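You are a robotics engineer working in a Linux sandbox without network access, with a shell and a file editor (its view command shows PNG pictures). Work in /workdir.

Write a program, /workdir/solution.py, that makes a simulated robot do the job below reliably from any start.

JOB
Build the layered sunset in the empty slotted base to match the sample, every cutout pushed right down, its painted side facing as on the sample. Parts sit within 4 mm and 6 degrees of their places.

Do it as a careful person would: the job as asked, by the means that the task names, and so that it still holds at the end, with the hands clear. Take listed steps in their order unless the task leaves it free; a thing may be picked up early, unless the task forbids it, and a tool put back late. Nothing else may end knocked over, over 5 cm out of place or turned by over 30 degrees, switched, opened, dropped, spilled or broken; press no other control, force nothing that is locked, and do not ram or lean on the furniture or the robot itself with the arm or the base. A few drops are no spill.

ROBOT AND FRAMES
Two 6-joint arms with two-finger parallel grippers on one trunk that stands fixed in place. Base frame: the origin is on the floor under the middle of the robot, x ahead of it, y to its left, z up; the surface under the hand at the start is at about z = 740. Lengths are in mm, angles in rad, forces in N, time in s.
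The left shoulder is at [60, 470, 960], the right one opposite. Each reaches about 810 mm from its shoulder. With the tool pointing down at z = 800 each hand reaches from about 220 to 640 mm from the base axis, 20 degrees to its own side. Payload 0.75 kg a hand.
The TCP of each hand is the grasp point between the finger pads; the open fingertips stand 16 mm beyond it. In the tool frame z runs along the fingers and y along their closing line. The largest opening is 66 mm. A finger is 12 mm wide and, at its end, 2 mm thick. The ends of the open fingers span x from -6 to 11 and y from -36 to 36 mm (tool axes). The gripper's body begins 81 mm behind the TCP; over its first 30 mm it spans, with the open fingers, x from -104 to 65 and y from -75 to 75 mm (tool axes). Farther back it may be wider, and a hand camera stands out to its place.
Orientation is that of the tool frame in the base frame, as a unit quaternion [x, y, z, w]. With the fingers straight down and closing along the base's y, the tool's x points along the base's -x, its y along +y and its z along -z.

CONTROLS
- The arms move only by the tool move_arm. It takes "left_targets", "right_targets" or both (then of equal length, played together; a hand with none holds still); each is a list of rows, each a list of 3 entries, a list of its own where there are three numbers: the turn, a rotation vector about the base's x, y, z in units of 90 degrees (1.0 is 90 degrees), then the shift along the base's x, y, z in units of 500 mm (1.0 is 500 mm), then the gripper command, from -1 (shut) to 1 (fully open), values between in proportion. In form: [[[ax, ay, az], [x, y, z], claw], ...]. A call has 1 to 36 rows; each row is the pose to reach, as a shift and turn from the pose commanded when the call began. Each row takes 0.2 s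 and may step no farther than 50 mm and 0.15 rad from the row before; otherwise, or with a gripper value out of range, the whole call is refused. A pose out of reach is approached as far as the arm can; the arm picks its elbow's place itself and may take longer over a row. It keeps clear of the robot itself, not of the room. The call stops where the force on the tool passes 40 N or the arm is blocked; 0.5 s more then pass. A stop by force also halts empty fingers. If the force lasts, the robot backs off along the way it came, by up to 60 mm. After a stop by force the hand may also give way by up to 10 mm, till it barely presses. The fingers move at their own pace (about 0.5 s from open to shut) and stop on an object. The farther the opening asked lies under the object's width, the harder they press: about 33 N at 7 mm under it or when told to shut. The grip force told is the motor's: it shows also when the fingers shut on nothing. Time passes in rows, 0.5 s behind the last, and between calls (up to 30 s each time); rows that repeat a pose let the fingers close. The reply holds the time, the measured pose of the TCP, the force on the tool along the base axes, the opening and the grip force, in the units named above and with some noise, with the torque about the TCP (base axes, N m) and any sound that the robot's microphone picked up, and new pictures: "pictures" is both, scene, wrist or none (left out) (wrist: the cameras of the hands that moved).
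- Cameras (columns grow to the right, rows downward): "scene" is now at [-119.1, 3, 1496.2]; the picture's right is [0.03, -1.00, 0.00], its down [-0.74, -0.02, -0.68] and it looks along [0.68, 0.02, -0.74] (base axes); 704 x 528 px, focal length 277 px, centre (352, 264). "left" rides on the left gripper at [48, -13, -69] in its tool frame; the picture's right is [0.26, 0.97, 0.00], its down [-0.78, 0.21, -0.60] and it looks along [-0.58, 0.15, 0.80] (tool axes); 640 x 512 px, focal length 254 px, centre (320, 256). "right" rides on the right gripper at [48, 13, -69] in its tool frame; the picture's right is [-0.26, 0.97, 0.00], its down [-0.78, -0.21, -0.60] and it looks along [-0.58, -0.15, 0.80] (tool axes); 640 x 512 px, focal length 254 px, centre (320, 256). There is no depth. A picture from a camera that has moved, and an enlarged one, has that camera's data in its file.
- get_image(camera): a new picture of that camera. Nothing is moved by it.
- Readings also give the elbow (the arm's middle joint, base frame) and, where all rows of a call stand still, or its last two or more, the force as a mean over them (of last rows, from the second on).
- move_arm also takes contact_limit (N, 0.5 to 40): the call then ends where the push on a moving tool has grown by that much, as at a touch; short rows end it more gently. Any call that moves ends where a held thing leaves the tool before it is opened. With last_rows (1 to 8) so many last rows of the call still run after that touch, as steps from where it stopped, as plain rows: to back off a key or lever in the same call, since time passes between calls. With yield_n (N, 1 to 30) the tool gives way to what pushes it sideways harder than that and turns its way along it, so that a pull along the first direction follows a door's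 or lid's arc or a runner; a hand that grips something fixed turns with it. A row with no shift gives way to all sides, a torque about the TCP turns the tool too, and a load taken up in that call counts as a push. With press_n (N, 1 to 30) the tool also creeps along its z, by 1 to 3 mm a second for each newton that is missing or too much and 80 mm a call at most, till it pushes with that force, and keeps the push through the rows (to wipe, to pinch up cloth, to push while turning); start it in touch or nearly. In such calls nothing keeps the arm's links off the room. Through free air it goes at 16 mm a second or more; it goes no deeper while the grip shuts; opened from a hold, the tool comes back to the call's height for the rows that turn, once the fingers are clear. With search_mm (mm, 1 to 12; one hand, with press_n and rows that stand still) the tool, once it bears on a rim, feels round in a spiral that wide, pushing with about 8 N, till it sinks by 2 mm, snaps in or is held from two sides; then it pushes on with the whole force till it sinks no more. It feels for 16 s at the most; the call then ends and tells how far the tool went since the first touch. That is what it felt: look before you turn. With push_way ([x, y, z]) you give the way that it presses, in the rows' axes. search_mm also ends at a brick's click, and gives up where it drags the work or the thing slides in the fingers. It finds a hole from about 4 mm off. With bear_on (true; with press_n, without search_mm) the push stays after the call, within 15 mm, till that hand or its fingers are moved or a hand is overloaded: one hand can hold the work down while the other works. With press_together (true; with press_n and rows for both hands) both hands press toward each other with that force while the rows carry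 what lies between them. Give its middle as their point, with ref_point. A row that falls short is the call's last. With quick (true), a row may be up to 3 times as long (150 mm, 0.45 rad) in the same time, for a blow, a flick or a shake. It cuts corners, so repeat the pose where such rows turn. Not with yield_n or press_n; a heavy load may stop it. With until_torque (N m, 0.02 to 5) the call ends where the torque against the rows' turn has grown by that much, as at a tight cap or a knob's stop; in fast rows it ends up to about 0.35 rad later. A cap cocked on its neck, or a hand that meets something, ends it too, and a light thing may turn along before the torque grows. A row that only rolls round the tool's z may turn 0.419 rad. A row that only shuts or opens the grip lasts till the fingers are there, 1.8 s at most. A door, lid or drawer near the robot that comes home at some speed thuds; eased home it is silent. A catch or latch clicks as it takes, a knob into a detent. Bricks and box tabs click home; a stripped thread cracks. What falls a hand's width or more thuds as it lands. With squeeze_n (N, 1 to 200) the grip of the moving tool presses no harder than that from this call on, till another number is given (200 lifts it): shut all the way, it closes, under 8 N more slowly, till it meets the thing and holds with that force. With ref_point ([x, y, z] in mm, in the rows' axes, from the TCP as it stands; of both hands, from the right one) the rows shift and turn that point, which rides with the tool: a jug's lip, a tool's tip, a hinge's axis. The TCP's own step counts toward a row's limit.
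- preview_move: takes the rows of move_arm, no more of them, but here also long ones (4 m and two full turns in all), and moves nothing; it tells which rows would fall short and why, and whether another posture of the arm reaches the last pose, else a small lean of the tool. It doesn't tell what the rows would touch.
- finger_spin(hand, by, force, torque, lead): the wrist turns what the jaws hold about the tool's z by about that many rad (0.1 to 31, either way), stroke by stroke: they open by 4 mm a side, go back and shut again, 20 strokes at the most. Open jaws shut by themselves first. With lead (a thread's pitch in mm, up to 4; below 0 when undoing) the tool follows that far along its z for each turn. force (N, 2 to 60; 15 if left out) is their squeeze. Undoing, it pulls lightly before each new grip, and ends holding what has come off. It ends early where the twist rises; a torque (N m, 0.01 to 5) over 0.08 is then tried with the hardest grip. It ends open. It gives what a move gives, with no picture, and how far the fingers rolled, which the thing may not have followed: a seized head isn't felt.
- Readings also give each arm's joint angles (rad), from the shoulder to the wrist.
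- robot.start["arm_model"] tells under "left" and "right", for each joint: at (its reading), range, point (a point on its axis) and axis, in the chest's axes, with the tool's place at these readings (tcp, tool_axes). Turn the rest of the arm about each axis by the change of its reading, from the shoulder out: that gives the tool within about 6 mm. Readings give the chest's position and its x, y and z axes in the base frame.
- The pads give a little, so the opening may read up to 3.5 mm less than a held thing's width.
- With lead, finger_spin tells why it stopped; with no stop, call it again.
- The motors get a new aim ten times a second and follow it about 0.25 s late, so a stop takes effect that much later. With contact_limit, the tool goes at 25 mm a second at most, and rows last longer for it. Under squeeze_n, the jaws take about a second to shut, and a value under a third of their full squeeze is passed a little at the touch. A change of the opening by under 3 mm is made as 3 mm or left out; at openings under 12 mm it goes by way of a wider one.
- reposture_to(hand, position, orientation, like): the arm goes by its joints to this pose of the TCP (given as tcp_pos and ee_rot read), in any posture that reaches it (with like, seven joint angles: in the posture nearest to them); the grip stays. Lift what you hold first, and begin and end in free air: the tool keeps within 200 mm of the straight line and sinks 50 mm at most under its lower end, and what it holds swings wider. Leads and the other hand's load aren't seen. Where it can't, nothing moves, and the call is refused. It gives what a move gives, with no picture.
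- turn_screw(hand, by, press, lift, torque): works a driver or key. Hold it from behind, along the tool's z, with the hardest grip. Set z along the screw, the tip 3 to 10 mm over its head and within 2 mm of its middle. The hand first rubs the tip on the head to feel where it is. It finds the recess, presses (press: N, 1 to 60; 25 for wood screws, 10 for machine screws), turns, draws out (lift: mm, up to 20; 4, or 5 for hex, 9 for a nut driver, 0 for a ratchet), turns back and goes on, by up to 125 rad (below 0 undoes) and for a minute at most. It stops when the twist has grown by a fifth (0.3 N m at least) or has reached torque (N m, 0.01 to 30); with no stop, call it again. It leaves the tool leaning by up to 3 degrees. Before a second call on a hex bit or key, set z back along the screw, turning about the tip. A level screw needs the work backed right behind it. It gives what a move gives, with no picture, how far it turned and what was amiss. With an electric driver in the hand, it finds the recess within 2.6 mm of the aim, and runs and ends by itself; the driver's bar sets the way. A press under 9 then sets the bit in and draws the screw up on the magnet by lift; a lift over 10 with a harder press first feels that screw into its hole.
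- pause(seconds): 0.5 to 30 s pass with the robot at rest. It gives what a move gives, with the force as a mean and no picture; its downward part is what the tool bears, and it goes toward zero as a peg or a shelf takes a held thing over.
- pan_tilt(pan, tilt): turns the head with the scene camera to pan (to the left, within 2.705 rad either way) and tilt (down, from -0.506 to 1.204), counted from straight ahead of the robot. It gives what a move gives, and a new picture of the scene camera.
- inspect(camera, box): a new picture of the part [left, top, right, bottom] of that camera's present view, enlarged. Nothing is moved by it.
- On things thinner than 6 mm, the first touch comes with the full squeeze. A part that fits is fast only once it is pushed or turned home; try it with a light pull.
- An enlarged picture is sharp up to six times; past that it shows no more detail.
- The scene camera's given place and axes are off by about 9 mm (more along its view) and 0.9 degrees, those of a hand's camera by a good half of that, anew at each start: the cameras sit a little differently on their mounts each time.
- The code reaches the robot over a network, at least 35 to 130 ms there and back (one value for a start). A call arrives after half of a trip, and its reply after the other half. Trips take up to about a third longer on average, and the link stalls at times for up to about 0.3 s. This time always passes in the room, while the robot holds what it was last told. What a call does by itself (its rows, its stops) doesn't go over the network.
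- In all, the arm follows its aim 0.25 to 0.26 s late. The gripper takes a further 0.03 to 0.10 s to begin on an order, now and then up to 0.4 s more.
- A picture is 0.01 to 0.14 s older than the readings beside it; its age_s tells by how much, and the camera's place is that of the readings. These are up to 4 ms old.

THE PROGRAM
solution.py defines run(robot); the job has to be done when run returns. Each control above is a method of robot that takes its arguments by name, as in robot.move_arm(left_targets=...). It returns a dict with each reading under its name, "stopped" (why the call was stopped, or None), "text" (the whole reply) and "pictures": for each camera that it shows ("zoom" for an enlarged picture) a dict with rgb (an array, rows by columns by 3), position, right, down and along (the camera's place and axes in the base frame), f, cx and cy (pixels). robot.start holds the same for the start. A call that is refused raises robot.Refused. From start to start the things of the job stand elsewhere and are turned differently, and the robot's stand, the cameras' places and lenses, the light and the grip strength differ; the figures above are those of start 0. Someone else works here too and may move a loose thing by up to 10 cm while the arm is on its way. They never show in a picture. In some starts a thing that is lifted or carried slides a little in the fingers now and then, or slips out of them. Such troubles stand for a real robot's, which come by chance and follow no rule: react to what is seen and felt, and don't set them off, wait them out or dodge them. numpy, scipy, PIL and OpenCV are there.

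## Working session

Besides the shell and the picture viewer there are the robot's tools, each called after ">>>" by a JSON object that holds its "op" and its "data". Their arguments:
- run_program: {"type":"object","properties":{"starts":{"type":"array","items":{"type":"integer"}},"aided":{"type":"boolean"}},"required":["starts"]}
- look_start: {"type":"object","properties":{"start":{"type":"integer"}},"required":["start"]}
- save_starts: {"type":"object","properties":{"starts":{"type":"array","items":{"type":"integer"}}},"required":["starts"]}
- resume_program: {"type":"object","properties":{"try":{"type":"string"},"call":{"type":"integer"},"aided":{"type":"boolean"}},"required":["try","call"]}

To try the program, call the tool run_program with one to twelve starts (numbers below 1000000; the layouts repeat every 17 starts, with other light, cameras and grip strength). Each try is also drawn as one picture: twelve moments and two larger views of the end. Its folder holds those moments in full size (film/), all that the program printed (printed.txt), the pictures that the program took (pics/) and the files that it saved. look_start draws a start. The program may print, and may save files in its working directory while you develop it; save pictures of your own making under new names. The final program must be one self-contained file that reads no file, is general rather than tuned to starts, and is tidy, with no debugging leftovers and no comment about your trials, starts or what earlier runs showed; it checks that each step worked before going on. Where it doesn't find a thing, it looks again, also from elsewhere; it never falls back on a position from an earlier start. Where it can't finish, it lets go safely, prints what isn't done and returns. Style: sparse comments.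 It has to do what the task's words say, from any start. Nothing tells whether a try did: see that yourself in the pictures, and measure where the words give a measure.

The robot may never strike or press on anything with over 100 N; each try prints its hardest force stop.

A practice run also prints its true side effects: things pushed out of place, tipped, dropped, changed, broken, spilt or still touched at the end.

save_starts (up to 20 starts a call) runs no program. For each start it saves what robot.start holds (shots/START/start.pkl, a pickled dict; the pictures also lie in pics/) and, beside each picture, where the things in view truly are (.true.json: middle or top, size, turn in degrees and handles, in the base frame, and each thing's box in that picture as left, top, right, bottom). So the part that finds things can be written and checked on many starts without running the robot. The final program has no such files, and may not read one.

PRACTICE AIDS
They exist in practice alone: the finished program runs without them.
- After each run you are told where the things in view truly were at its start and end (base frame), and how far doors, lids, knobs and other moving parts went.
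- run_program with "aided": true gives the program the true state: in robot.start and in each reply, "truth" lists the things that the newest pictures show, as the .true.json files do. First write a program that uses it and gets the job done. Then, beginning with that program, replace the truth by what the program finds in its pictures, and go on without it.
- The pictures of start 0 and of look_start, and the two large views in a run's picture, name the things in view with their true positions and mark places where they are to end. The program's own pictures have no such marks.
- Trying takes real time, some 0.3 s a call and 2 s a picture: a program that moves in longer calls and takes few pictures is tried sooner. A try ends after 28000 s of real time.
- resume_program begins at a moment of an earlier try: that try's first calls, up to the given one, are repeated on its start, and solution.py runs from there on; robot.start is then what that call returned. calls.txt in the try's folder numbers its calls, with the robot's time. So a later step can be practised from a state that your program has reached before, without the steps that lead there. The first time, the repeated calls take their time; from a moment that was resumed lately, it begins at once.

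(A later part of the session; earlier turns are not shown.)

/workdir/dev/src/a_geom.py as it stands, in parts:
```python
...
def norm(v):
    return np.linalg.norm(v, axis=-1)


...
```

>>> {"op": "run_program", "data": {"starts": [300,301,302,303,304,305,306,307,308,309,310,311]}}

```text
start 300: the program ran to its end; ended at 657 s after 241 calls; force stops 0; side effects: none; picture: runs/047_start300/film.png
truly, at the start (base frame, mm): slotted base middle [369.0, 66.0, 752.0], turned 90.0 degrees; sky panel middle [421.0, 416.0, 828.0], turned -84.0 degrees; lighthouse cutout middle [356.0, 505.0, 793.0], turned -84.0 degrees; cloud cutout middle [365.0, 421.0, 804.0], turned -84.0 degrees; tall pine cutout middle [375.0, 326.0, 791.0], turned -84.0 degrees; hill cutout middle [306.0, 460.0, 773.0], turned -84.0 degrees; short pine cutout middle [319.0, 325.0, 779.0], turned -84.0 degrees; mountain cutout middle [537.0, -248.0, 788.0], turned -109.0 degrees; sun cutout middle [515.0, -145.0, 804.0], turned -109.0 degrees; sailboat cutout middle [485.0, -230.0, 788.0], turned -109.0 degrees; cloud cutout middle [456.0, -315.0, 804.0], turned -109.0 degrees; wave cutout middle [434.0, -211.0, 763.0], turned -109.0 degrees; drying block middle [366.0, 411.0, 750.0], turned -84.0 degrees; drying block middle [485.0, -230.0, 750.0], turned -109.0 degrees; glued sunset sample middle [593.0, 166.0, 862.0], turned -70.0 degrees
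truly, at the end (base frame, mm): slotted base middle [269.0, -40.0, 752.0], turned 92.0 degrees; sky panel middle [213.0, -42.0, 832.0], turned 92.0 degrees; lighthouse cutout middle [294.0, 53.0, 797.0], turned 92.0 degrees; cloud cutout middle [238.0, 27.0, 808.0], turned 92.0 degrees; tall pine cutout middle [328.0, -136.0, 795.0], turned 92.0 degrees; hill cutout middle [300.0, -105.0, 777.0], turned 92.0 degrees; short pine cutout middle [327.0, -84.0, 783.0], turned 92.0 degrees; mountain cutout middle [269.0, -41.0, 792.0], turned 92.0 degrees; sun cutout middle [241.0, -42.0, 808.0], turned 92.0 degrees; sailboat cutout middle [296.0, -14.0, 792.0], turned 92.0 degrees; cloud cutout middle [243.0, -110.0, 808.0], turned 92.0 degrees; wave cutout middle [323.0, 13.0, 767.0], turned 92.0 degrees; drying block middle [364.0, 411.0, 750.0], turned -84.0 degrees
The sunset is built.

start 301: the program ran to its end; ended at 522 s after 218 calls; force stops 0; side effects: none; picture: runs/047_start301/film.png
truly, at the start (base frame, mm): slotted base middle [345.0, 44.0, 752.0], turned -170.0 degrees; sky panel middle [363.0, 348.0, 828.0], turned -73.0 degrees; lighthouse cutout middle [282.0, 423.0, 793.0], turned -73.0 degrees; cloud cutout middle [307.0, 341.0, 804.0], turned -73.0 degrees; tall pine cutout middle [335.0, 250.0, 791.0], turned -73.0 degrees; hill cutout middle [241.0, 368.0, 773.0], turned -73.0 degrees; short pine cutout middle [281.0, 239.0, 779.0], turned -73.0 degrees; mountain cutout middle [477.0, -298.0, 788.0], turned -106.0 degrees; sun cutout middle [449.0, -197.0, 804.0], turned -106.0 degrees; sailboat cutout middle [424.0, -283.0, 788.0], turned -106.0 degrees; cloud cutout middle [399.0, -370.0, 804.0], turned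 -106.0 degrees; wave cutout middle [371.0, -268.0, 763.0], turned -106.0 degrees; drying block middle [310.0, 332.0, 750.0], turned -73.0 degrees; drying block middle [424.0, -283.0, 750.0], turned -106.0 degrees; glued sunset sample middle [631.0, 139.0, 862.0], turned -102.0 degrees
truly, at the end (base frame, mm): slotted base middle [344.0, 43.0, 752.0], turned -169.0 degrees; sky panel middle [354.0, -12.0, 832.0], turned -169.0 degrees; lighthouse cutout middle [248.0, 54.0, 798.0], turned -169.0 degrees; cloud cutout middle [416.0, 28.0, 808.0], turned -169.0 degrees; tall pine cutout middle [430.0, 116.0, 795.0], turned -169.0 degrees; hill cutout middle [404.0, 83.0, 777.0], turned -169.0 degrees; short pine cutout middle [379.0, 107.0, 783.0], turned -169.0 degrees; mountain cutout middle [344.0, 43.0, 792.0], turned -169.0 degrees; sun cutout middle [349.0, 16.0, 808.0], turned -170.0 degrees; sailboat cutout middle [313.0, 66.0, 792.0], turned -170.0 degrees; cloud cutout middle [282.0, 3.0, 808.0], turned -170.0 degrees; wave cutout middle [283.0, 89.0, 767.0], turned -169.0 degrees; drying block middle [310.0, 333.0, 750.0], turned -73.0 degrees; drying block middle [422.0, -284.0, 750.0], turned -106.0 degrees
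The sunset is built.

start 302: the program ran to its end; ended at 578 s after 240 calls; force stops 0; side effects: none; picture: runs/047_start302/film.png
truly, at the start (base frame, mm): slotted base middle [430.0, 125.0, 752.0], turned 176.0 degrees; sky panel middle [441.0, 447.0, 828.0], turned -64.0 degrees; lighthouse cutout middle [349.0, 508.0, 793.0], turned -64.0 degrees; cloud cutout middle [387.0, 432.0, 804.0], turned -64.0 degrees; tall pine cutout middle [429.0, 347.0, 791.0], turned -64.0 degrees; hill cutout middle [318.0, 448.0, 773.0], turned -64.0 degrees; short pine cutout middle [377.0, 327.0, 779.0], turned -64.0 degrees; mountain cutout middle [443.0, -106.0, 788.0], turned -66.0 degrees; sun cutout middle [357.0, -46.0, 804.0], turned -66.0 degrees; sailboat cutout middle [393.0, -128.0, 788.0], turned -66.0 degrees; cloud cutout middle [429.0, -210.0, 804.0], turned -66.0 degrees; wave cutout middle [343.0, -150.0, 763.0], turned -66.0 degrees; drying block middle [391.0, 423.0, 750.0], turned -64.0 degrees; drying block middle [393.0, -128.0, 750.0], turned -66.0 degrees
truly, at the end (base frame, mm): slotted base middle [343.0, 174.0, 752.0], turned -164.0 degrees; sky panel middle [358.0, 120.0, 832.0], turned -164.0 degrees; lighthouse cutout middle [247.0, 175.0, 797.0], turned -164.0 degrees; cloud cutout middle [416.0, 165.0, 808.0], turned -164.0 degrees; tall pine cutout middle [421.0, 255.0, 795.0], turned -164.0 degrees; hill cutout middle [398.0, 219.0, 777.0], turned -164.0 degrees; short pine cutout middle [372.0, 240.0, 783.0], turned -164.0 degrees; mountain cutout middle [343.0, 174.0, 792.0], turned -164.0 degrees; sun cutout middle [351.0, 147.0, 808.0], turned -164.0 degrees; sailboat cutout middle [310.0,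 194.0, 792.0], turned -164.0 degrees; cloud cutout middle [285.0, 127.0, 808.0], turned -164.0 degrees; wave cutout middle [278.0, 213.0, 767.0], turned -164.0 degrees; drying block middle [391.0, 423.0, 750.0], turned -64.0 degrees
The sunset is built.

start 303: the program ran to its end; ended at 612 s after 232 calls; force stops 0; side effects: none; picture: runs/047_start303/film.png
truly, at the start (base frame, mm): slotted base middle [497.0, 16.0, 752.0], turned 175.0 degrees; sky panel middle [478.0, 305.0, 828.0], turned -94.0 degrees; lighthouse cutout middle [430.0, 404.0, 793.0], turned -94.0 degrees; cloud cutout middle [424.0, 319.0, 804.0], turned -94.0 degrees; tall pine cutout middle [417.0, 224.0, 791.0], turned -94.0 degrees; hill cutout middle [373.0, 368.0, 773.0], turned -94.0 degrees; short pine cutout middle [363.0, 233.0, 779.0], turned -94.0 degrees; mountain cutout middle [671.0, -331.0, 788.0], turned -94.0 degrees; sun cutout middle [622.0, -237.0, 804.0], turned -94.0 degrees; sailboat cutout middle [616.0, -327.0, 788.0], turned -94.0 degrees; cloud cutout middle [611.0, -417.0, 804.0], turned -94.0 degrees; wave cutout middle [561.0, -324.0, 763.0], turned -94.0 degrees; drying block middle [423.0, 309.0, 750.0], turned -94.0 degrees; drying block middle [616.0, -327.0, 750.0], turned -94.0 degrees
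truly, at the end (base frame, mm): slotted base middle [375.0, -5.0, 752.0], turned 172.0 degrees; sky panel middle [367.0, -60.0, 832.0], turned 172.0 degrees; lighthouse cutout middle [288.0, 36.0, 797.0], turned 172.0 degrees; cloud cutout middle [304.0, -23.0, 808.0], turned 172.0 degrees; tall pine cutout middle [480.0, 37.0, 795.0], turned 172.0 degrees; hill cutout middle [444.0, 14.0, 777.0], turned 172.0 degrees; short pine cutout middle [428.0, 45.0, 783.0], turned 172.0 degrees; mountain cutout middle [375.0, -5.0, 792.0], turned 172.0 degrees; sun cutout middle [371.0, -32.0, 808.0], turned 172.0 degrees; sailboat cutout middle [354.0, 27.0, 792.0], turned 172.0 degrees; cloud cutout middle [439.0, -42.0, 808.0], turned 172.0 degrees; wave cutout middle [331.0, 58.0, 768.0], turned 172.0 degrees; drying block middle [423.0, 309.0, 750.0], turned -94.0 degrees
The sunset is built.

start 304: the program ran to its end; ended at 1040 s after 502 calls; force stops 0; side effects: none; picture: runs/047_start304/film.png
truly, at the start (base frame, mm): slotted base middle [442.0, 127.0, 752.0], turned -57.0 degrees; sky panel middle [486.0, 445.0, 828.0], turned -92.0 degrees; lighthouse cutout middle [435.0, 542.0, 793.0], turned -92.0 degrees; cloud cutout middle [431.0, 457.0, 804.0], turned -92.0 degrees; tall pine cutout middle [427.0, 362.0, 791.0], turned -92.0 degrees; hill cutout middle [378.0, 504.0, 773.0], turned -92.0 degrees; short pine cutout middle [373.0, 369.0, 779.0], turned -92.0 degrees; mountain cutout middle [346.0, -211.0, 788.0], turned -80.0 degrees; sun cutout middle [276.0, -132.0, 804.0], turned -80.0 degrees; sailboat cutout middle [292.0, -220.0, 788.0], turned -80.0 degrees; cloud cutout middle [307.0, -309.0, 804.0], turned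 -80.0 degrees; wave cutout middle [238.0, -230.0, 763.0], turned -80.0 degrees; drying block middle [431.0, 447.0, 750.0], turned -92.0 degrees; drying block middle [292.0, -220.0, 750.0], turned -80.0 degrees; glued sunset sample middle [699.0, 54.0, 862.0], turned -84.0 degrees
truly, at the end (base frame, mm): slotted base middle [292.0, 70.0, 752.0], turned -82.0 degrees; sky panel middle [348.0, 78.0, 832.0], turned -82.0 degrees; lighthouse cutout middle [277.0, -25.0, 797.0], turned -82.0 degrees; cloud cutout middle [310.0, 141.0, 808.0], turned -82.0 degrees; tall pine cutout middle [223.0, 159.0, 795.0], turned -82.0 degrees; hill cutout middle [255.0, 132.0, 777.0], turned -82.0 degrees; short pine cutout middle [230.0, 108.0, 783.0], turned -82.0 degrees; mountain cutout middle [292.0, 69.0, 792.0], turned -82.0 degrees; sun cutout middle [320.0, 73.0, 808.0], turned -82.0 degrees; sailboat cutout middle [268.0, 40.0, 792.0], turned -82.0 degrees; cloud cutout middle [330.0, 6.0, 808.0], turned -83.0 degrees; wave cutout middle [244.0, 10.0, 767.0], turned -82.0 degrees; drying block middle [429.0, 447.0, 750.0], turned -92.0 degrees; drying block middle [291.0, -220.0, 750.0], turned -80.0 degrees
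Looking again: the sky does not go into its slot
Looking again: the sky does not go into its slot
Looking again: the sky does not go into its slot
The sunset is built.

start 305: the program ran to its end; ended at 595 s after 271 calls; force stops 0; side effects: none; picture: runs/047_start305/film.png
truly, at the start (base frame, mm): slotted base middle [352.0, -26.0, 752.0], turned -154.0 degrees; sky panel middle [460.0, 294.0, 828.0], turned -90.0 degrees; lighthouse cutout middle [404.0, 388.0, 793.0], turned -90.0 degrees; cloud cutout middle [405.0, 303.0, 804.0], turned -90.0 degrees; tall pine cutout middle [406.0, 208.0, 791.0], turned -90.0 degrees; hill cutout middle [350.0, 348.0, 773.0], turned -90.0 degrees; short pine cutout middle [351.0, 213.0, 779.0], turned -90.0 degrees; mountain cutout middle [383.0, -305.0, 788.0], turned -66.0 degrees; sun cutout middle [297.0, -245.0, 804.0], turned -66.0 degrees; sailboat cutout middle [333.0, -327.0, 788.0], turned -66.0 degrees; cloud cutout middle [369.0, -410.0, 804.0], turned -66.0 degrees; wave cutout middle [283.0, -349.0, 763.0], turned -66.0 degrees; drying block middle [405.0, 293.0, 750.0], turned -90.0 degrees; drying block middle [333.0, -327.0, 750.0], turned -66.0 degrees; glued sunset sample middle [702.0, -44.0, 862.0], turned -73.0 degrees
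truly, at the end (base frame, mm): slotted base middle [335.0, 9.0, 752.0], turned -127.0 degrees; sky panel middle [380.0, -24.0, 832.0], turned -127.0 degrees; lighthouse cutout middle [257.0, -47.0, 797.0], turned -127.0 degrees; cloud cutout middle [398.0, 47.0, 808.0], turned -127.0 degrees; tall pine cutout middle [349.0, 122.0, 795.0], turned -127.0 degrees; hill cutout middle [352.0, 80.0, 777.0], turned -127.0 degrees; short pine cutout middle [317.0, 80.0, 783.0], turned -126.0 degrees; mountain cutout middle [335.0, 9.0, 792.0], turned -127.0 degrees; sun cutout middle [357.0, -7.0, 808.0], turned -127.0 degrees; sailboat cutout middle [297.0, 5.0, 792.0], turned -127.0 degrees; cloud cutout middle [317.0, -62.0, 808.0], turned -127.0 degrees; wave cutout middle [259.0, 1.0, 767.0], turned -127.0 degrees; drying block middle [333.0, -327.0, 750.0], turned -66.0 degrees; drying block middle [404.0, 294.0, 750.0], turned -90.0 degrees
The sunset is built.

start 306: the program ran to its end; ended at 572 s after 255 calls; force stops 0; side effects: none; picture: runs/047_start306/film.png
truly, at the start (base frame, mm): slotted base middle [442.0, -63.0, 752.0], turned -15.0 degrees; sky panel middle [484.0, 275.0, 828.0], turned -96.0 degrees; lighthouse cutout middle [439.0, 375.0, 793.0], turned -96.0 degrees; cloud cutout middle [430.0, 291.0, 804.0], turned -96.0 degrees; tall pine cutout middle [420.0, 196.0, 791.0], turned -96.0 degrees; hill cutout middle [380.0, 341.0, 773.0], turned -96.0 degrees; short pine cutout middle [366.0, 207.0, 779.0], turned -96.0 degrees; mountain cutout middle [550.0, -345.0, 788.0], turned -87.0 degrees; sun cutout middle [490.0, -258.0, 804.0], turned -87.0 degrees; sailboat cutout middle [495.0, -348.0, 788.0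], turned -87.0 degrees; cloud cutout middle [499.0, -437.0, 804.0], turned -87.0 degrees; wave cutout middle [440.0, -350.0, 763.0], turned -87.0 degrees; drying block middle [495.0, -348.0, 750.0], turned -87.0 degrees; drying block middle [429.0, 281.0, 750.0], turned -96.0 degrees
truly, at the end (base frame, mm): slotted base middle [339.0, -52.0, 752.0], turned -47.0 degrees; sky panel middle [379.0, -13.0, 832.0], turned -47.0 degrees; lighthouse cutout middle [382.0, -138.0, 797.0], turned -46.0 degrees; cloud cutout middle [312.0, 17.0, 808.0], turned -46.0 degrees; tall pine cutout middle [231.0, -19.0, 795.0], turned -46.0 degrees; hill cutout middle [273.0, -24.0, 777.0], turned -47.0 degrees; short pine cutout middle [266.0, -57.0, 783.0], turned -47.0 degrees; mountain cutout middle [339.0, -53.0, 792.0], turned -47.0 degrees; sun cutout middle [359.0, -33.0, 808.0], turned -47.0 degrees; sailboat cutout middle [336.0, -91.0, 792.0], turned -47.0 degrees; cloud cutout middle [406.0, -83.0, 808.0], turned -46.0 degrees; wave cutout middle [334.0, -129.0, 767.0], turned -47.0 degrees; drying block middle [429.0, 281.0, 750.0], turned -96.0 degrees
The sunset is built.

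start 307: the program ran to its end; ended at 490 s after 198 calls; force stops 0; side effects: none; picture: runs/047_start307/film.png
truly, at the start (base frame, mm): slotted base middle [420.0, 88.0, 752.0], turned -95.0 degrees; sky panel middle [520.0, 398.0, 828.0], turned -94.0 degrees; lighthouse cutout middle [471.0, 496.0, 793.0], turned -94.0 degrees; cloud cutout middle [465.0, 411.0, 804.0], turned -94.0 degrees; tall pine cutout middle [459.0, 317.0, 791.0], turned -94.0 degrees; hill cutout middle [414.0, 460.0, 773.0], turned -94.0 degrees; short pine cutout middle [405.0, 325.0, 779.0], turned -94.0 degrees; mountain cutout middle [526.0, -243.0, 788.0], turned -108.0 degrees; sun cutout middle [501.0, -141.0, 804.0], turned -108.0 degrees; sailboat cutout middle [473.0, -227.0, 788.0], turned -108.0 degrees; cloud cutout middle [446.0, -312.0, 804.0], turned -108.0 degrees; wave cutout middle [421.0, -210.0, 763.0], turned -108.0 degrees; drying block middle [465.0, 401.0, 750.0], turned -94.0 degrees; drying block middle [473.0, -227.0, 750.0], turned -108.0 degrees; glued sunset sample middle [710.0, 12.0, 862.0], turned -80.0 degrees
truly, at the end (base frame, mm): slotted base middle [420.0, 88.0, 752.0], turned -95.0 degrees; sky panel middle [476.0, 83.0, 832.0], turned -95.0 degrees; lighthouse cutout middle [383.0, -1.0, 797.0], turned -96.0 degrees; cloud cutout middle [454.0, 153.0, 808.0], turned -95.0 degrees; tall pine cutout middle [373.0, 191.0, 795.0], turned -95.0 degrees; hill cutout middle [398.0, 157.0, 777.0], turned -96.0 degrees; short pine cutout middle [368.0, 139.0, 783.0], turned -95.0 degrees; mountain cutout middle [420.0, 87.0, 792.0], turned -95.0 degrees; sun cutout middle [448.0, 85.0, 808.0], turned -95.0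 degrees; sailboat cutout middle [389.0, 64.0, 792.0], turned -95.0 degrees; cloud cutout middle [441.0, 17.0, 808.0], turned -96.0 degrees; wave cutout middle [359.0, 41.0, 767.0], turned -96.0 degrees; drying block middle [463.0, 402.0, 750.0], turned -94.0 degrees
The sunset is built.

start 308: the program ran to its end; ended at 549 s after 231 calls; force stops 0; side effects: none; picture: runs/047_start308/film.png
truly, at the start (base frame, mm): slotted base middle [476.0, 75.0, 752.0], turned -32.0 degrees; sky panel middle [507.0, 371.0, 828.0], turned -114.0 degrees; lighthouse cutout middle [495.0, 480.0, 793.0], turned -114.0 degrees; cloud cutout middle [461.0, 402.0, 804.0], turned -114.0 degrees; tall pine cutout middle [422.0, 315.0, 791.0], turned -114.0 degrees; hill cutout middle [428.0, 466.0, 773.0], turned -114.0 degrees; short pine cutout middle [374.0, 342.0, 779.0], turned -114.0 degrees; mountain cutout middle [588.0, -276.0, 788.0], turned -75.0 degrees; sun cutout middle [512.0, -203.0, 804.0], turned -75.0 degrees; sailboat cutout middle [534.0, -290.0, 788.0], turned -75.0 degrees; cloud cutout middle [557.0, -377.0, 804.0], turned -75.0 degrees; wave cutout middle [481.0, -304.0, 763.0], turned -75.0 degrees; drying block middle [457.0, 393.0, 750.0], turned -114.0 degrees; drying block middle [534.0, -290.0, 750.0], turned -75.0 degrees; glued sunset sample middle [744.0, 107.0, 862.0], turned -86.0 degrees
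truly, at the end (base frame, mm): slotted base middle [316.0, -25.0, 752.0], turned -62.0 degrees; sky panel middle [365.0, 2.0, 832.0], turned -62.0 degrees; lighthouse cutout middle [335.0, -119.0, 797.0], turned -62.0 degrees; cloud cutout middle [308.0, 48.0, 808.0], turned -62.0 degrees; tall pine cutout middle [220.0, 35.0, 795.0], turned -62.0 degrees; hill cutout middle [260.0, 20.0, 777.0], turned -62.0 degrees; short pine cutout middle [245.0, -11.0, 783.0], turned -62.0 degrees; mountain cutout middle [316.0, -25.0, 792.0], turned -62.0 degrees; sun cutout middle [340.0, -12.0, 808.0], turned -62.0 degrees; sailboat cutout middle [303.0, -61.0, 792.0], turned -62.0 degrees; cloud cutout middle [373.0, -72.0, 808.0], turned -62.0 degrees; wave cutout middle [291.0, -97.0, 767.0], turned -62.0 degrees; drying block middle [456.0, 393.0, 750.0], turned -114.0 degrees
The sunset is built.

start 309: the program ran to its end; ended at 577 s after 229 calls; force stops 0; side effects: none; picture: runs/047_start309/film.png
truly, at the start (base frame, mm): slotted base middle [376.0, -63.0, 752.0], turned -167.0 degrees; sky panel middle [432.0, 196.0, 828.0], turned -113.0 degrees; lighthouse cutout middle [418.0, 304.0, 793.0], turned -113.0 degrees; cloud cutout middle [385.0, 226.0, 804.0], turned -113.0 degrees; tall pine cutout middle [348.0, 138.0, 791.0], turned -113.0 degrees; hill cutout middle [352.0, 289.0, 773.0], turned -113.0 degrees; short pine cutout middle [300.0, 164.0, 779.0], turned -113.0 degrees; mountain cutout middle [456.0, -336.0, 788.0], turned -94.0 degrees; sun cutout middle [407.0, -242.0, 804.0], turned -94.0 degrees; sailboat cutout middle [401.0, -332.0, 788.0], turned -94.0 degrees; cloud cutout middle [395.0, -422.0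, 804.0], turned -94.0 degrees; wave cutout middle [346.0, -328.0, 763.0], turned -94.0 degrees; drying block middle [381.0, 217.0, 750.0], turned -113.0 degrees; drying block middle [401.0, -332.0, 750.0], turned -94.0 degrees; glued sunset sample middle [706.0, -57.0, 862.0], turned -84.0 degrees
truly, at the end (base frame, mm): slotted base middle [333.0, -20.0, 752.0], turned -175.0 degrees; sky panel middle [337.0, -76.0, 832.0], turned -175.0 degrees; lighthouse cutout middle [238.0, 0.0, 797.0], turned -175.0 degrees; cloud cutout middle [267.0, -54.0, 808.0], turned -175.0 degrees; tall pine cutout middle [425.0, 44.0, 795.0], turned -175.0 degrees; hill cutout middle [396.0, 13.0, 777.0], turned -175.0 degrees; short pine cutout middle [373.0, 39.0, 783.0], turned -175.0 degrees; mountain cutout middle [332.0, -20.0, 792.0], turned -175.0 degrees; sun cutout middle [335.0, -49.0, 808.0], turned -175.0 degrees; sailboat cutout middle [304.0, 5.0, 792.0], turned -175.0 degrees; cloud cutout middle [403.0, -43.0, 808.0], turned -176.0 degrees; wave cutout middle [276.0, 31.0, 767.0], turned -175.0 degrees; drying block middle [399.0, -333.0, 750.0], turned -94.0 degrees
The sunset is built.

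start 310: the program ran to its end; ended at 501 s after 200 calls; force stops 0; side effects: none; picture: runs/047_start310/film.png
truly, at the start (base frame, mm): slotted base middle [336.0, 46.0, 752.0], turned -179.0 degrees; sky panel middle [479.0, 274.0, 828.0], turned -107.0 degrees; lighthouse cutout middle [455.0, 381.0, 793.0], turned -107.0 degrees; cloud cutout middle [430.0, 300.0, 804.0], turned -107.0 degrees; tall pine cutout middle [401.0, 209.0, 791.0], turned -107.0 degrees; hill cutout middle [391.0, 359.0, 773.0], turned -107.0 degrees; short pine cutout middle [350.0, 230.0, 779.0], turned -107.0 degrees; mountain cutout middle [422.0, -211.0, 788.0], turned -73.0 degrees; sun cutout middle [343.0, -141.0, 804.0], turned -73.0 degrees; sailboat cutout middle [370.0, -227.0, 788.0], turned -73.0 degrees; cloud cutout middle [396.0, -313.0, 804.0], turned -73.0 degrees; wave cutout middle [317.0, -243.0, 763.0], turned -73.0 degrees; drying block middle [427.0, 290.0, 750.0], turned -107.0 degrees; drying block middle [370.0, -227.0, 750.0], turned -73.0 degrees; glued sunset sample middle [639.0, -31.0, 862.0], turned -91.0 degrees
truly, at the end (base frame, mm): slotted base middle [336.0, 46.0, 752.0], turned -179.0 degrees; sky panel middle [337.0, -10.0, 832.0], turned -179.0 degrees; lighthouse cutout middle [243.0, 72.0, 797.0], turned -179.0 degrees; cloud cutout middle [404.0, 19.0, 808.0], turned -178.0 degrees; tall pine cutout middle [433.0, 104.0, 795.0], turned -179.0 degrees; hill cutout middle [401.0, 75.0, 777.0], turned -179.0 degrees; short pine cutout middle [381.0, 103.0, 783.0], turned -179.0 degrees; mountain cutout middle [336.0, 46.0, 792.0], turned -179.0 degrees; sun cutout middle [336.0, 18.0, 808.0], turned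 -179.0 degrees; sailboat cutout middle [309.0, 73.0, 792.0], turned -179.0 degrees; cloud cutout middle [268.0, 16.0, 808.0], turned -179.0 degrees; wave cutout middle [283.0, 101.0, 767.0], turned -179.0 degrees; drying block middle [425.0, 291.0, 750.0], turned -107.0 degrees; drying block middle [368.0, -228.0, 750.0], turned -73.0 degrees
The sunset is built.

start 311: the program ran to its end; ended at 623 s after 245 calls; force stops 0; side effects: none; picture: runs/047_start311/film.png
truly, at the start (base frame, mm): slotted base middle [516.0, 56.0, 752.0], turned -174.0 degrees; sky panel middle [490.0, 334.0, 828.0], turned -108.0 degrees; lighthouse cutout middle [467.0, 442.0, 793.0], turned -108.0 degrees; cloud cutout middle [440.0, 361.0, 804.0], turned -108.0 degrees; tall pine cutout middle [411.0, 270.0, 791.0], turned -108.0 degrees; hill cutout middle [402.0, 421.0, 773.0], turned -108.0 degrees; short pine cutout middle [360.0, 292.0, 779.0], turned -108.0 degrees; mountain cutout middle [437.0, -255.0, 788.0], turned -56.0 degrees; sun cutout middle [341.0, -211.0, 804.0], turned -56.0 degrees; sailboat cutout middle [391.0, -286.0, 788.0], turned -56.0 degrees; cloud cutout middle [442.0, -360.0, 804.0], turned -56.0 degrees; wave cutout middle [346.0, -316.0, 763.0], turned -56.0 degrees; drying block middle [437.0, 351.0, 750.0], turned -108.0 degrees; drying block middle [391.0, -286.0, 750.0], turned -56.0 degrees
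truly, at the end (base frame, mm): slotted base middle [333.0, -34.0, 752.0], turned 175.0 degrees; sky panel middle [328.0, -90.0, 832.0], turned 175.0 degrees; lighthouse cutout middle [244.0, 2.0, 797.0], turned 175.0 degrees; cloud cutout middle [263.0, -56.0, 808.0], turned 175.0 degrees; tall pine cutout middle [435.0, 13.0, 795.0], turned 175.0 degrees; hill cutout middle [401.0, -12.0, 777.0], turned 175.0 degrees; short pine cutout middle [384.0, 18.0, 783.0], turned 175.0 degrees; mountain cutout middle [333.0, -34.0, 792.0], turned 175.0 degrees; sun cutout middle [331.0, -62.0, 808.0], turned 175.0 degrees; sailboat cutout middle [310.0, -4.0, 792.0], turned 175.0 degrees; cloud cutout middle [398.0, -68.0, 808.0], turned 175.0 degrees; wave cutout middle [286.0, 26.0, 767.0], turned 175.0 degrees; drying block middle [435.0, 352.0, 750.0], turned -108.0 degrees; drying block middle [390.0, -286.0, 750.0], turned -56.0 degrees
Looking again: the base is not where it was
The sunset is built.
```

```bash
cd /workdir; ls runs/047_start304; cat runs/047_start304/printed.txt; sed -n 1,5p runs/047_start304/calls.txt | cut -c1-250; ls runs/047_start304/pics | wc -l; ls runs/047_start304/film; cat dev/end.py | head -30
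```

```text
calls.txt
film
film.png
pics
printed.txt
solution.py
Looking again: the sky does not go into its slot
Looking again: the sky does not go into its slot
Looking again: the sky does not go into its slot
The sunset is built.
1 4.2 s move_arm
2 9.8 s move_arm
3 11.1 s pan_tilt
4 12.0 s inspect
5 13.4 s inspect
622
00_0s.png
01_40s.png
02_82s.png
03_119s.png
04_176s.png
05_257s.png
06_399s.png
07_554s.png
08_698s.png
09_810s.png
10_927s.png
11_1040s.png
import sys,glob,re
for r in sys.argv[1:]:
    for d in sorted(glob.glob('/workdir/runs/%s*'%r),key=lambda d:int(d.split('start')[1])):
        print(d.split('/')[-1],open(d+'/printed.txt').read().replace('Looking again: ','').replace('\n',' | ')[:600])
```

View /workdir/runs/047_start304/film.png

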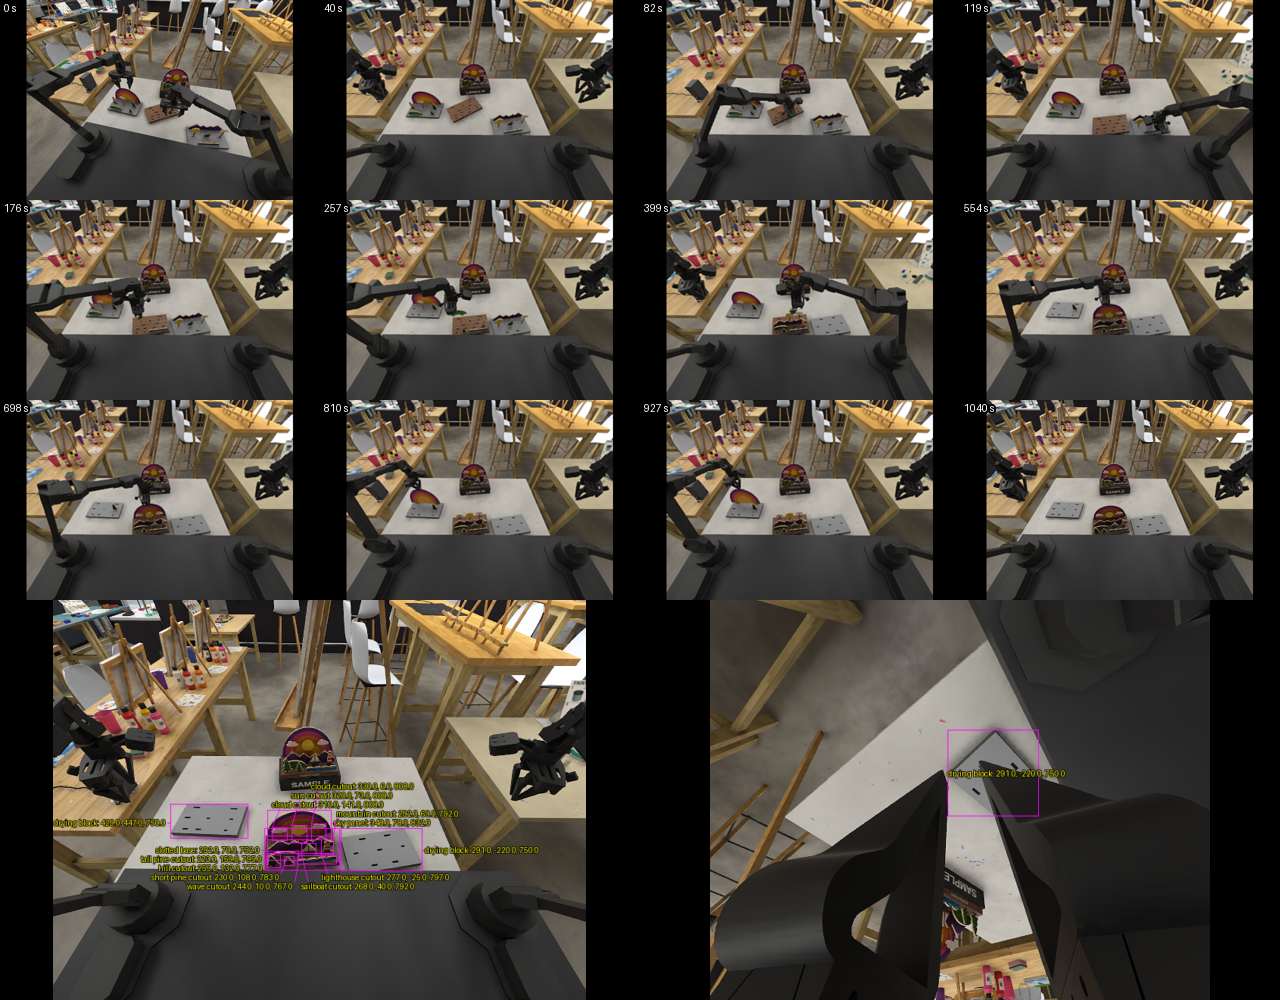

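```bash
mkdir -p /workdir/dev/chk; cd /workdir/dev/chk; cat > r047.txt <<'E'
300 269,-40,92 | 213,-42,832,92 294,53,797,92 238,27,808,92 328,-136,795,92 300,-105,777,92 327,-84,783,92 269,-41,792,92 241,-42,808,92 296,-14,792,92 243,-110,808,92 323,13,767,92
301 344,43,-169 | 354,-12,832,-169 248,54,798,-169 416,28,808,-169 430,116,795,-169 404,83,777,-169 379,107,783,-169 344,43,792,-169 349,16,808,-170 313,66,792,-170 282,3,808,-170 283,89,767,-169
302 343,174,-164 | 358,120,832,-164 247,175,797,-164 416,165,808,-164 421,255,795,-164 398,219,777,-164 372,240,783,-164 343,174,792,-164 351,147,808,-164 310,194,792,-164 285,127,808,-164 278,213,767,-164
303 375,-5,172 | 367,-60,832,172 288,36,797,172 304,-23,808,172 480,37,795,172 444,14,777,172 428,45,783,172 375,-5,792,172 371,-32,808,172 354,27,792,172 439,-42,808,172 331,58,768,172
304 292,70,-82 | 348,78,832,-82 277,-25,797,-82 310,141,808,-82 223,159,795,-82 255,132,777,-82 230,108,783,-82 292,69,792,-82 320,73,808,-82 268,40,792,-82 330,6,808,-83 244,10,767,-82
305 335,9,-127 | 380,-24,832,-127 257,-47,797,-127 398,47,808,-127 349,122,795,-127 352,80,777,-127 317,80,783,-126 335,9,792,-127 357,-7,808,-127 297,5,792,-127 317,-62,808,-127 259,1,767,-127
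306 339,-52,-47 | 379,-13,832,-47 382,-138,797,-46 312,17,808,-46 231,-19,795,-46 273,-24,777,-47 266,-57,783,-47 339,-53,792,-47 359,-33,808,-47 336,-91,792,-47 406,-83,808,-46 334,-129,767,-47
307 420,88,-95 | 476,83,832,-95 383,-1,797,-96 454,153,808,-95 373,191,795,-95 398,157,777,-96 368,139,783,-95 420,87,792,-95 448,85,808,-95 389,64,792,-95 441,17,808,-96 359,41,767,-96
308 316,-25,-62 | 365,2,832,-62 335,-119,797,-62 308,48,808,-62 220,35,795,-62 260,20,777,-62 245,-11,783,-62 316,-25,792,-62 340,-12,808,-62 303,-61,792,-62 373,-72,808,-62 291,-97,767,-62
309 333,-20,-175 | 337,-76,832,-175 238,0,797,-175 267,-54,808,-175 425,44,795,-175 396,13,777,-175 373,39,783,-175 332,-20,792,-175 335,-49,808,-175 304,5,792,-175 403,-43,808,-176 276,31,767,-175
310 336,46,-179 | 337,-10,832,-179 243,72,797,-179 404,19,808,-178 433,104,795,-179 401,75,777,-179 381,103,783,-179 336,46,792,-179 336,18,808,-179 309,73,792,-179 268,16,808,-179 283,101,767,-179
311 333,-34,175 | 328,-90,832,175 244,2,797,175 263,-56,808,175 435,13,795,175 401,-12,777,175 384,18,783,175 333,-34,792,175 331,-62,808,175 310,-4,792,175 398,-68,808,175 286,26,767,175
E
cat > chk.py <<'E'
import sys,numpy as np
names='sky light cloud tpine hill spine mount sun boat cloud wave'.split()
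rows=[]
for l in open(sys.argv[1]):
    a,b=l.split('|');s,bb=a.split();bx,by,bt=map(float,bb.split(','));t=np.radians(bt)
    P=np.array([list(map(float,p.split(','))) for p in b.split()])
    d=P[:,:2]-[bx,by];R=np.c_[d@[np.cos(t),np.sin(t)],d@[-np.sin(t),np.cos(t)],P[:,2],(P[:,3]-bt+180)%360-180]
    if R[2,0]>R[9,0]: R[[2,9]]=R[[9,2]]
    rows.append((s,R))
M=np.median([r for _,r in rows],0)
for n,m in zip(names,M):print(n,m.round(1))
for s,R in rows:print(s,'worst mm',np.linalg.norm((R-M)[:,:3],axis=1).max().round(1),'worst deg',abs(R[:,3]).max())
E
python3 chk.py r047.txt; grep -n "BASE = \|slots" /workdir/dev/src/b_things.py | head; grep -n "^BASE" -A8 /workdir/dev/src/b_things.py
```

```text
sky [  0.  56. 832.   0.]
light [ 92.  -28.2 797.    0. ]
cloud [-67.8  28.2 808.    0. ]
tpine [-98.  -56.1 795.    0. ]
hill [-65.9 -28.1 777.    0. ]
spine [-46.  -56.2 783.    0. ]
mount [  0.   0. 792.   0.]
sun [ -0.  28. 808.   0.]
boat [ 26.1 -28.1 792.    0. ]
cloud [ 68.4  28.2 808.    0. ]
wave [ 52.1 -55.9 767.    0. ]
300 worst mm 1.3 worst deg 0.0
301 worst mm 1.4 worst deg 1.0
302 worst mm 1.0 worst deg 0.0
303 worst mm 1.1 worst deg 0.0
304 worst mm 1.0 worst deg 1.0
305 worst mm 1.5 worst deg 1.0
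306 worst mm 1.4 worst deg 1.0
307 worst mm 1.2 worst deg 1.0
308 worst mm 1.1 worst deg 0.0
309 worst mm 1.4 worst deg 1.0
310 worst mm 0.8 worst deg 1.0
311 worst mm 0.7 worst deg 0.0
51:    def __init__(self, length, width, height, colour, slots=()):
54:        self.top, self.slots = TABLE_Z + height, slots
57:        for x0, y0, half_x, half_y in slots:
206:def slots_for(layout, play_x, play_y):
211:BASE = Board(260, 146, 24, "wood", slots_for(DESIGN, 0.5, 0.28))
212:BLOCKS = [Board(260, 150, 20, "grey", slots_for(rack, 1.0, 0.7)) for rack in RACKS]
211:BASE = Board(260, 146, 24, "wood", slots_for(DESIGN, 0.5, 0.28))
212-BLOCKS = [Board(260, 150, 20, "grey", slots_for(rack, 1.0, 0.7)) for rack in RACKS]
213-PLINTH = Board(280, 160, 70, "black")
214-PLINTH.colours = [(x, -80, z, "black") for x in (-125, -105, 105, 125) for z in (-20, -50)]
215-PLATE = Shape((-300, -700, 700), (173, 700, 819))
216-TABLE = Shape((0, -900, 600), (1200, 900, TABLE_Z))
```

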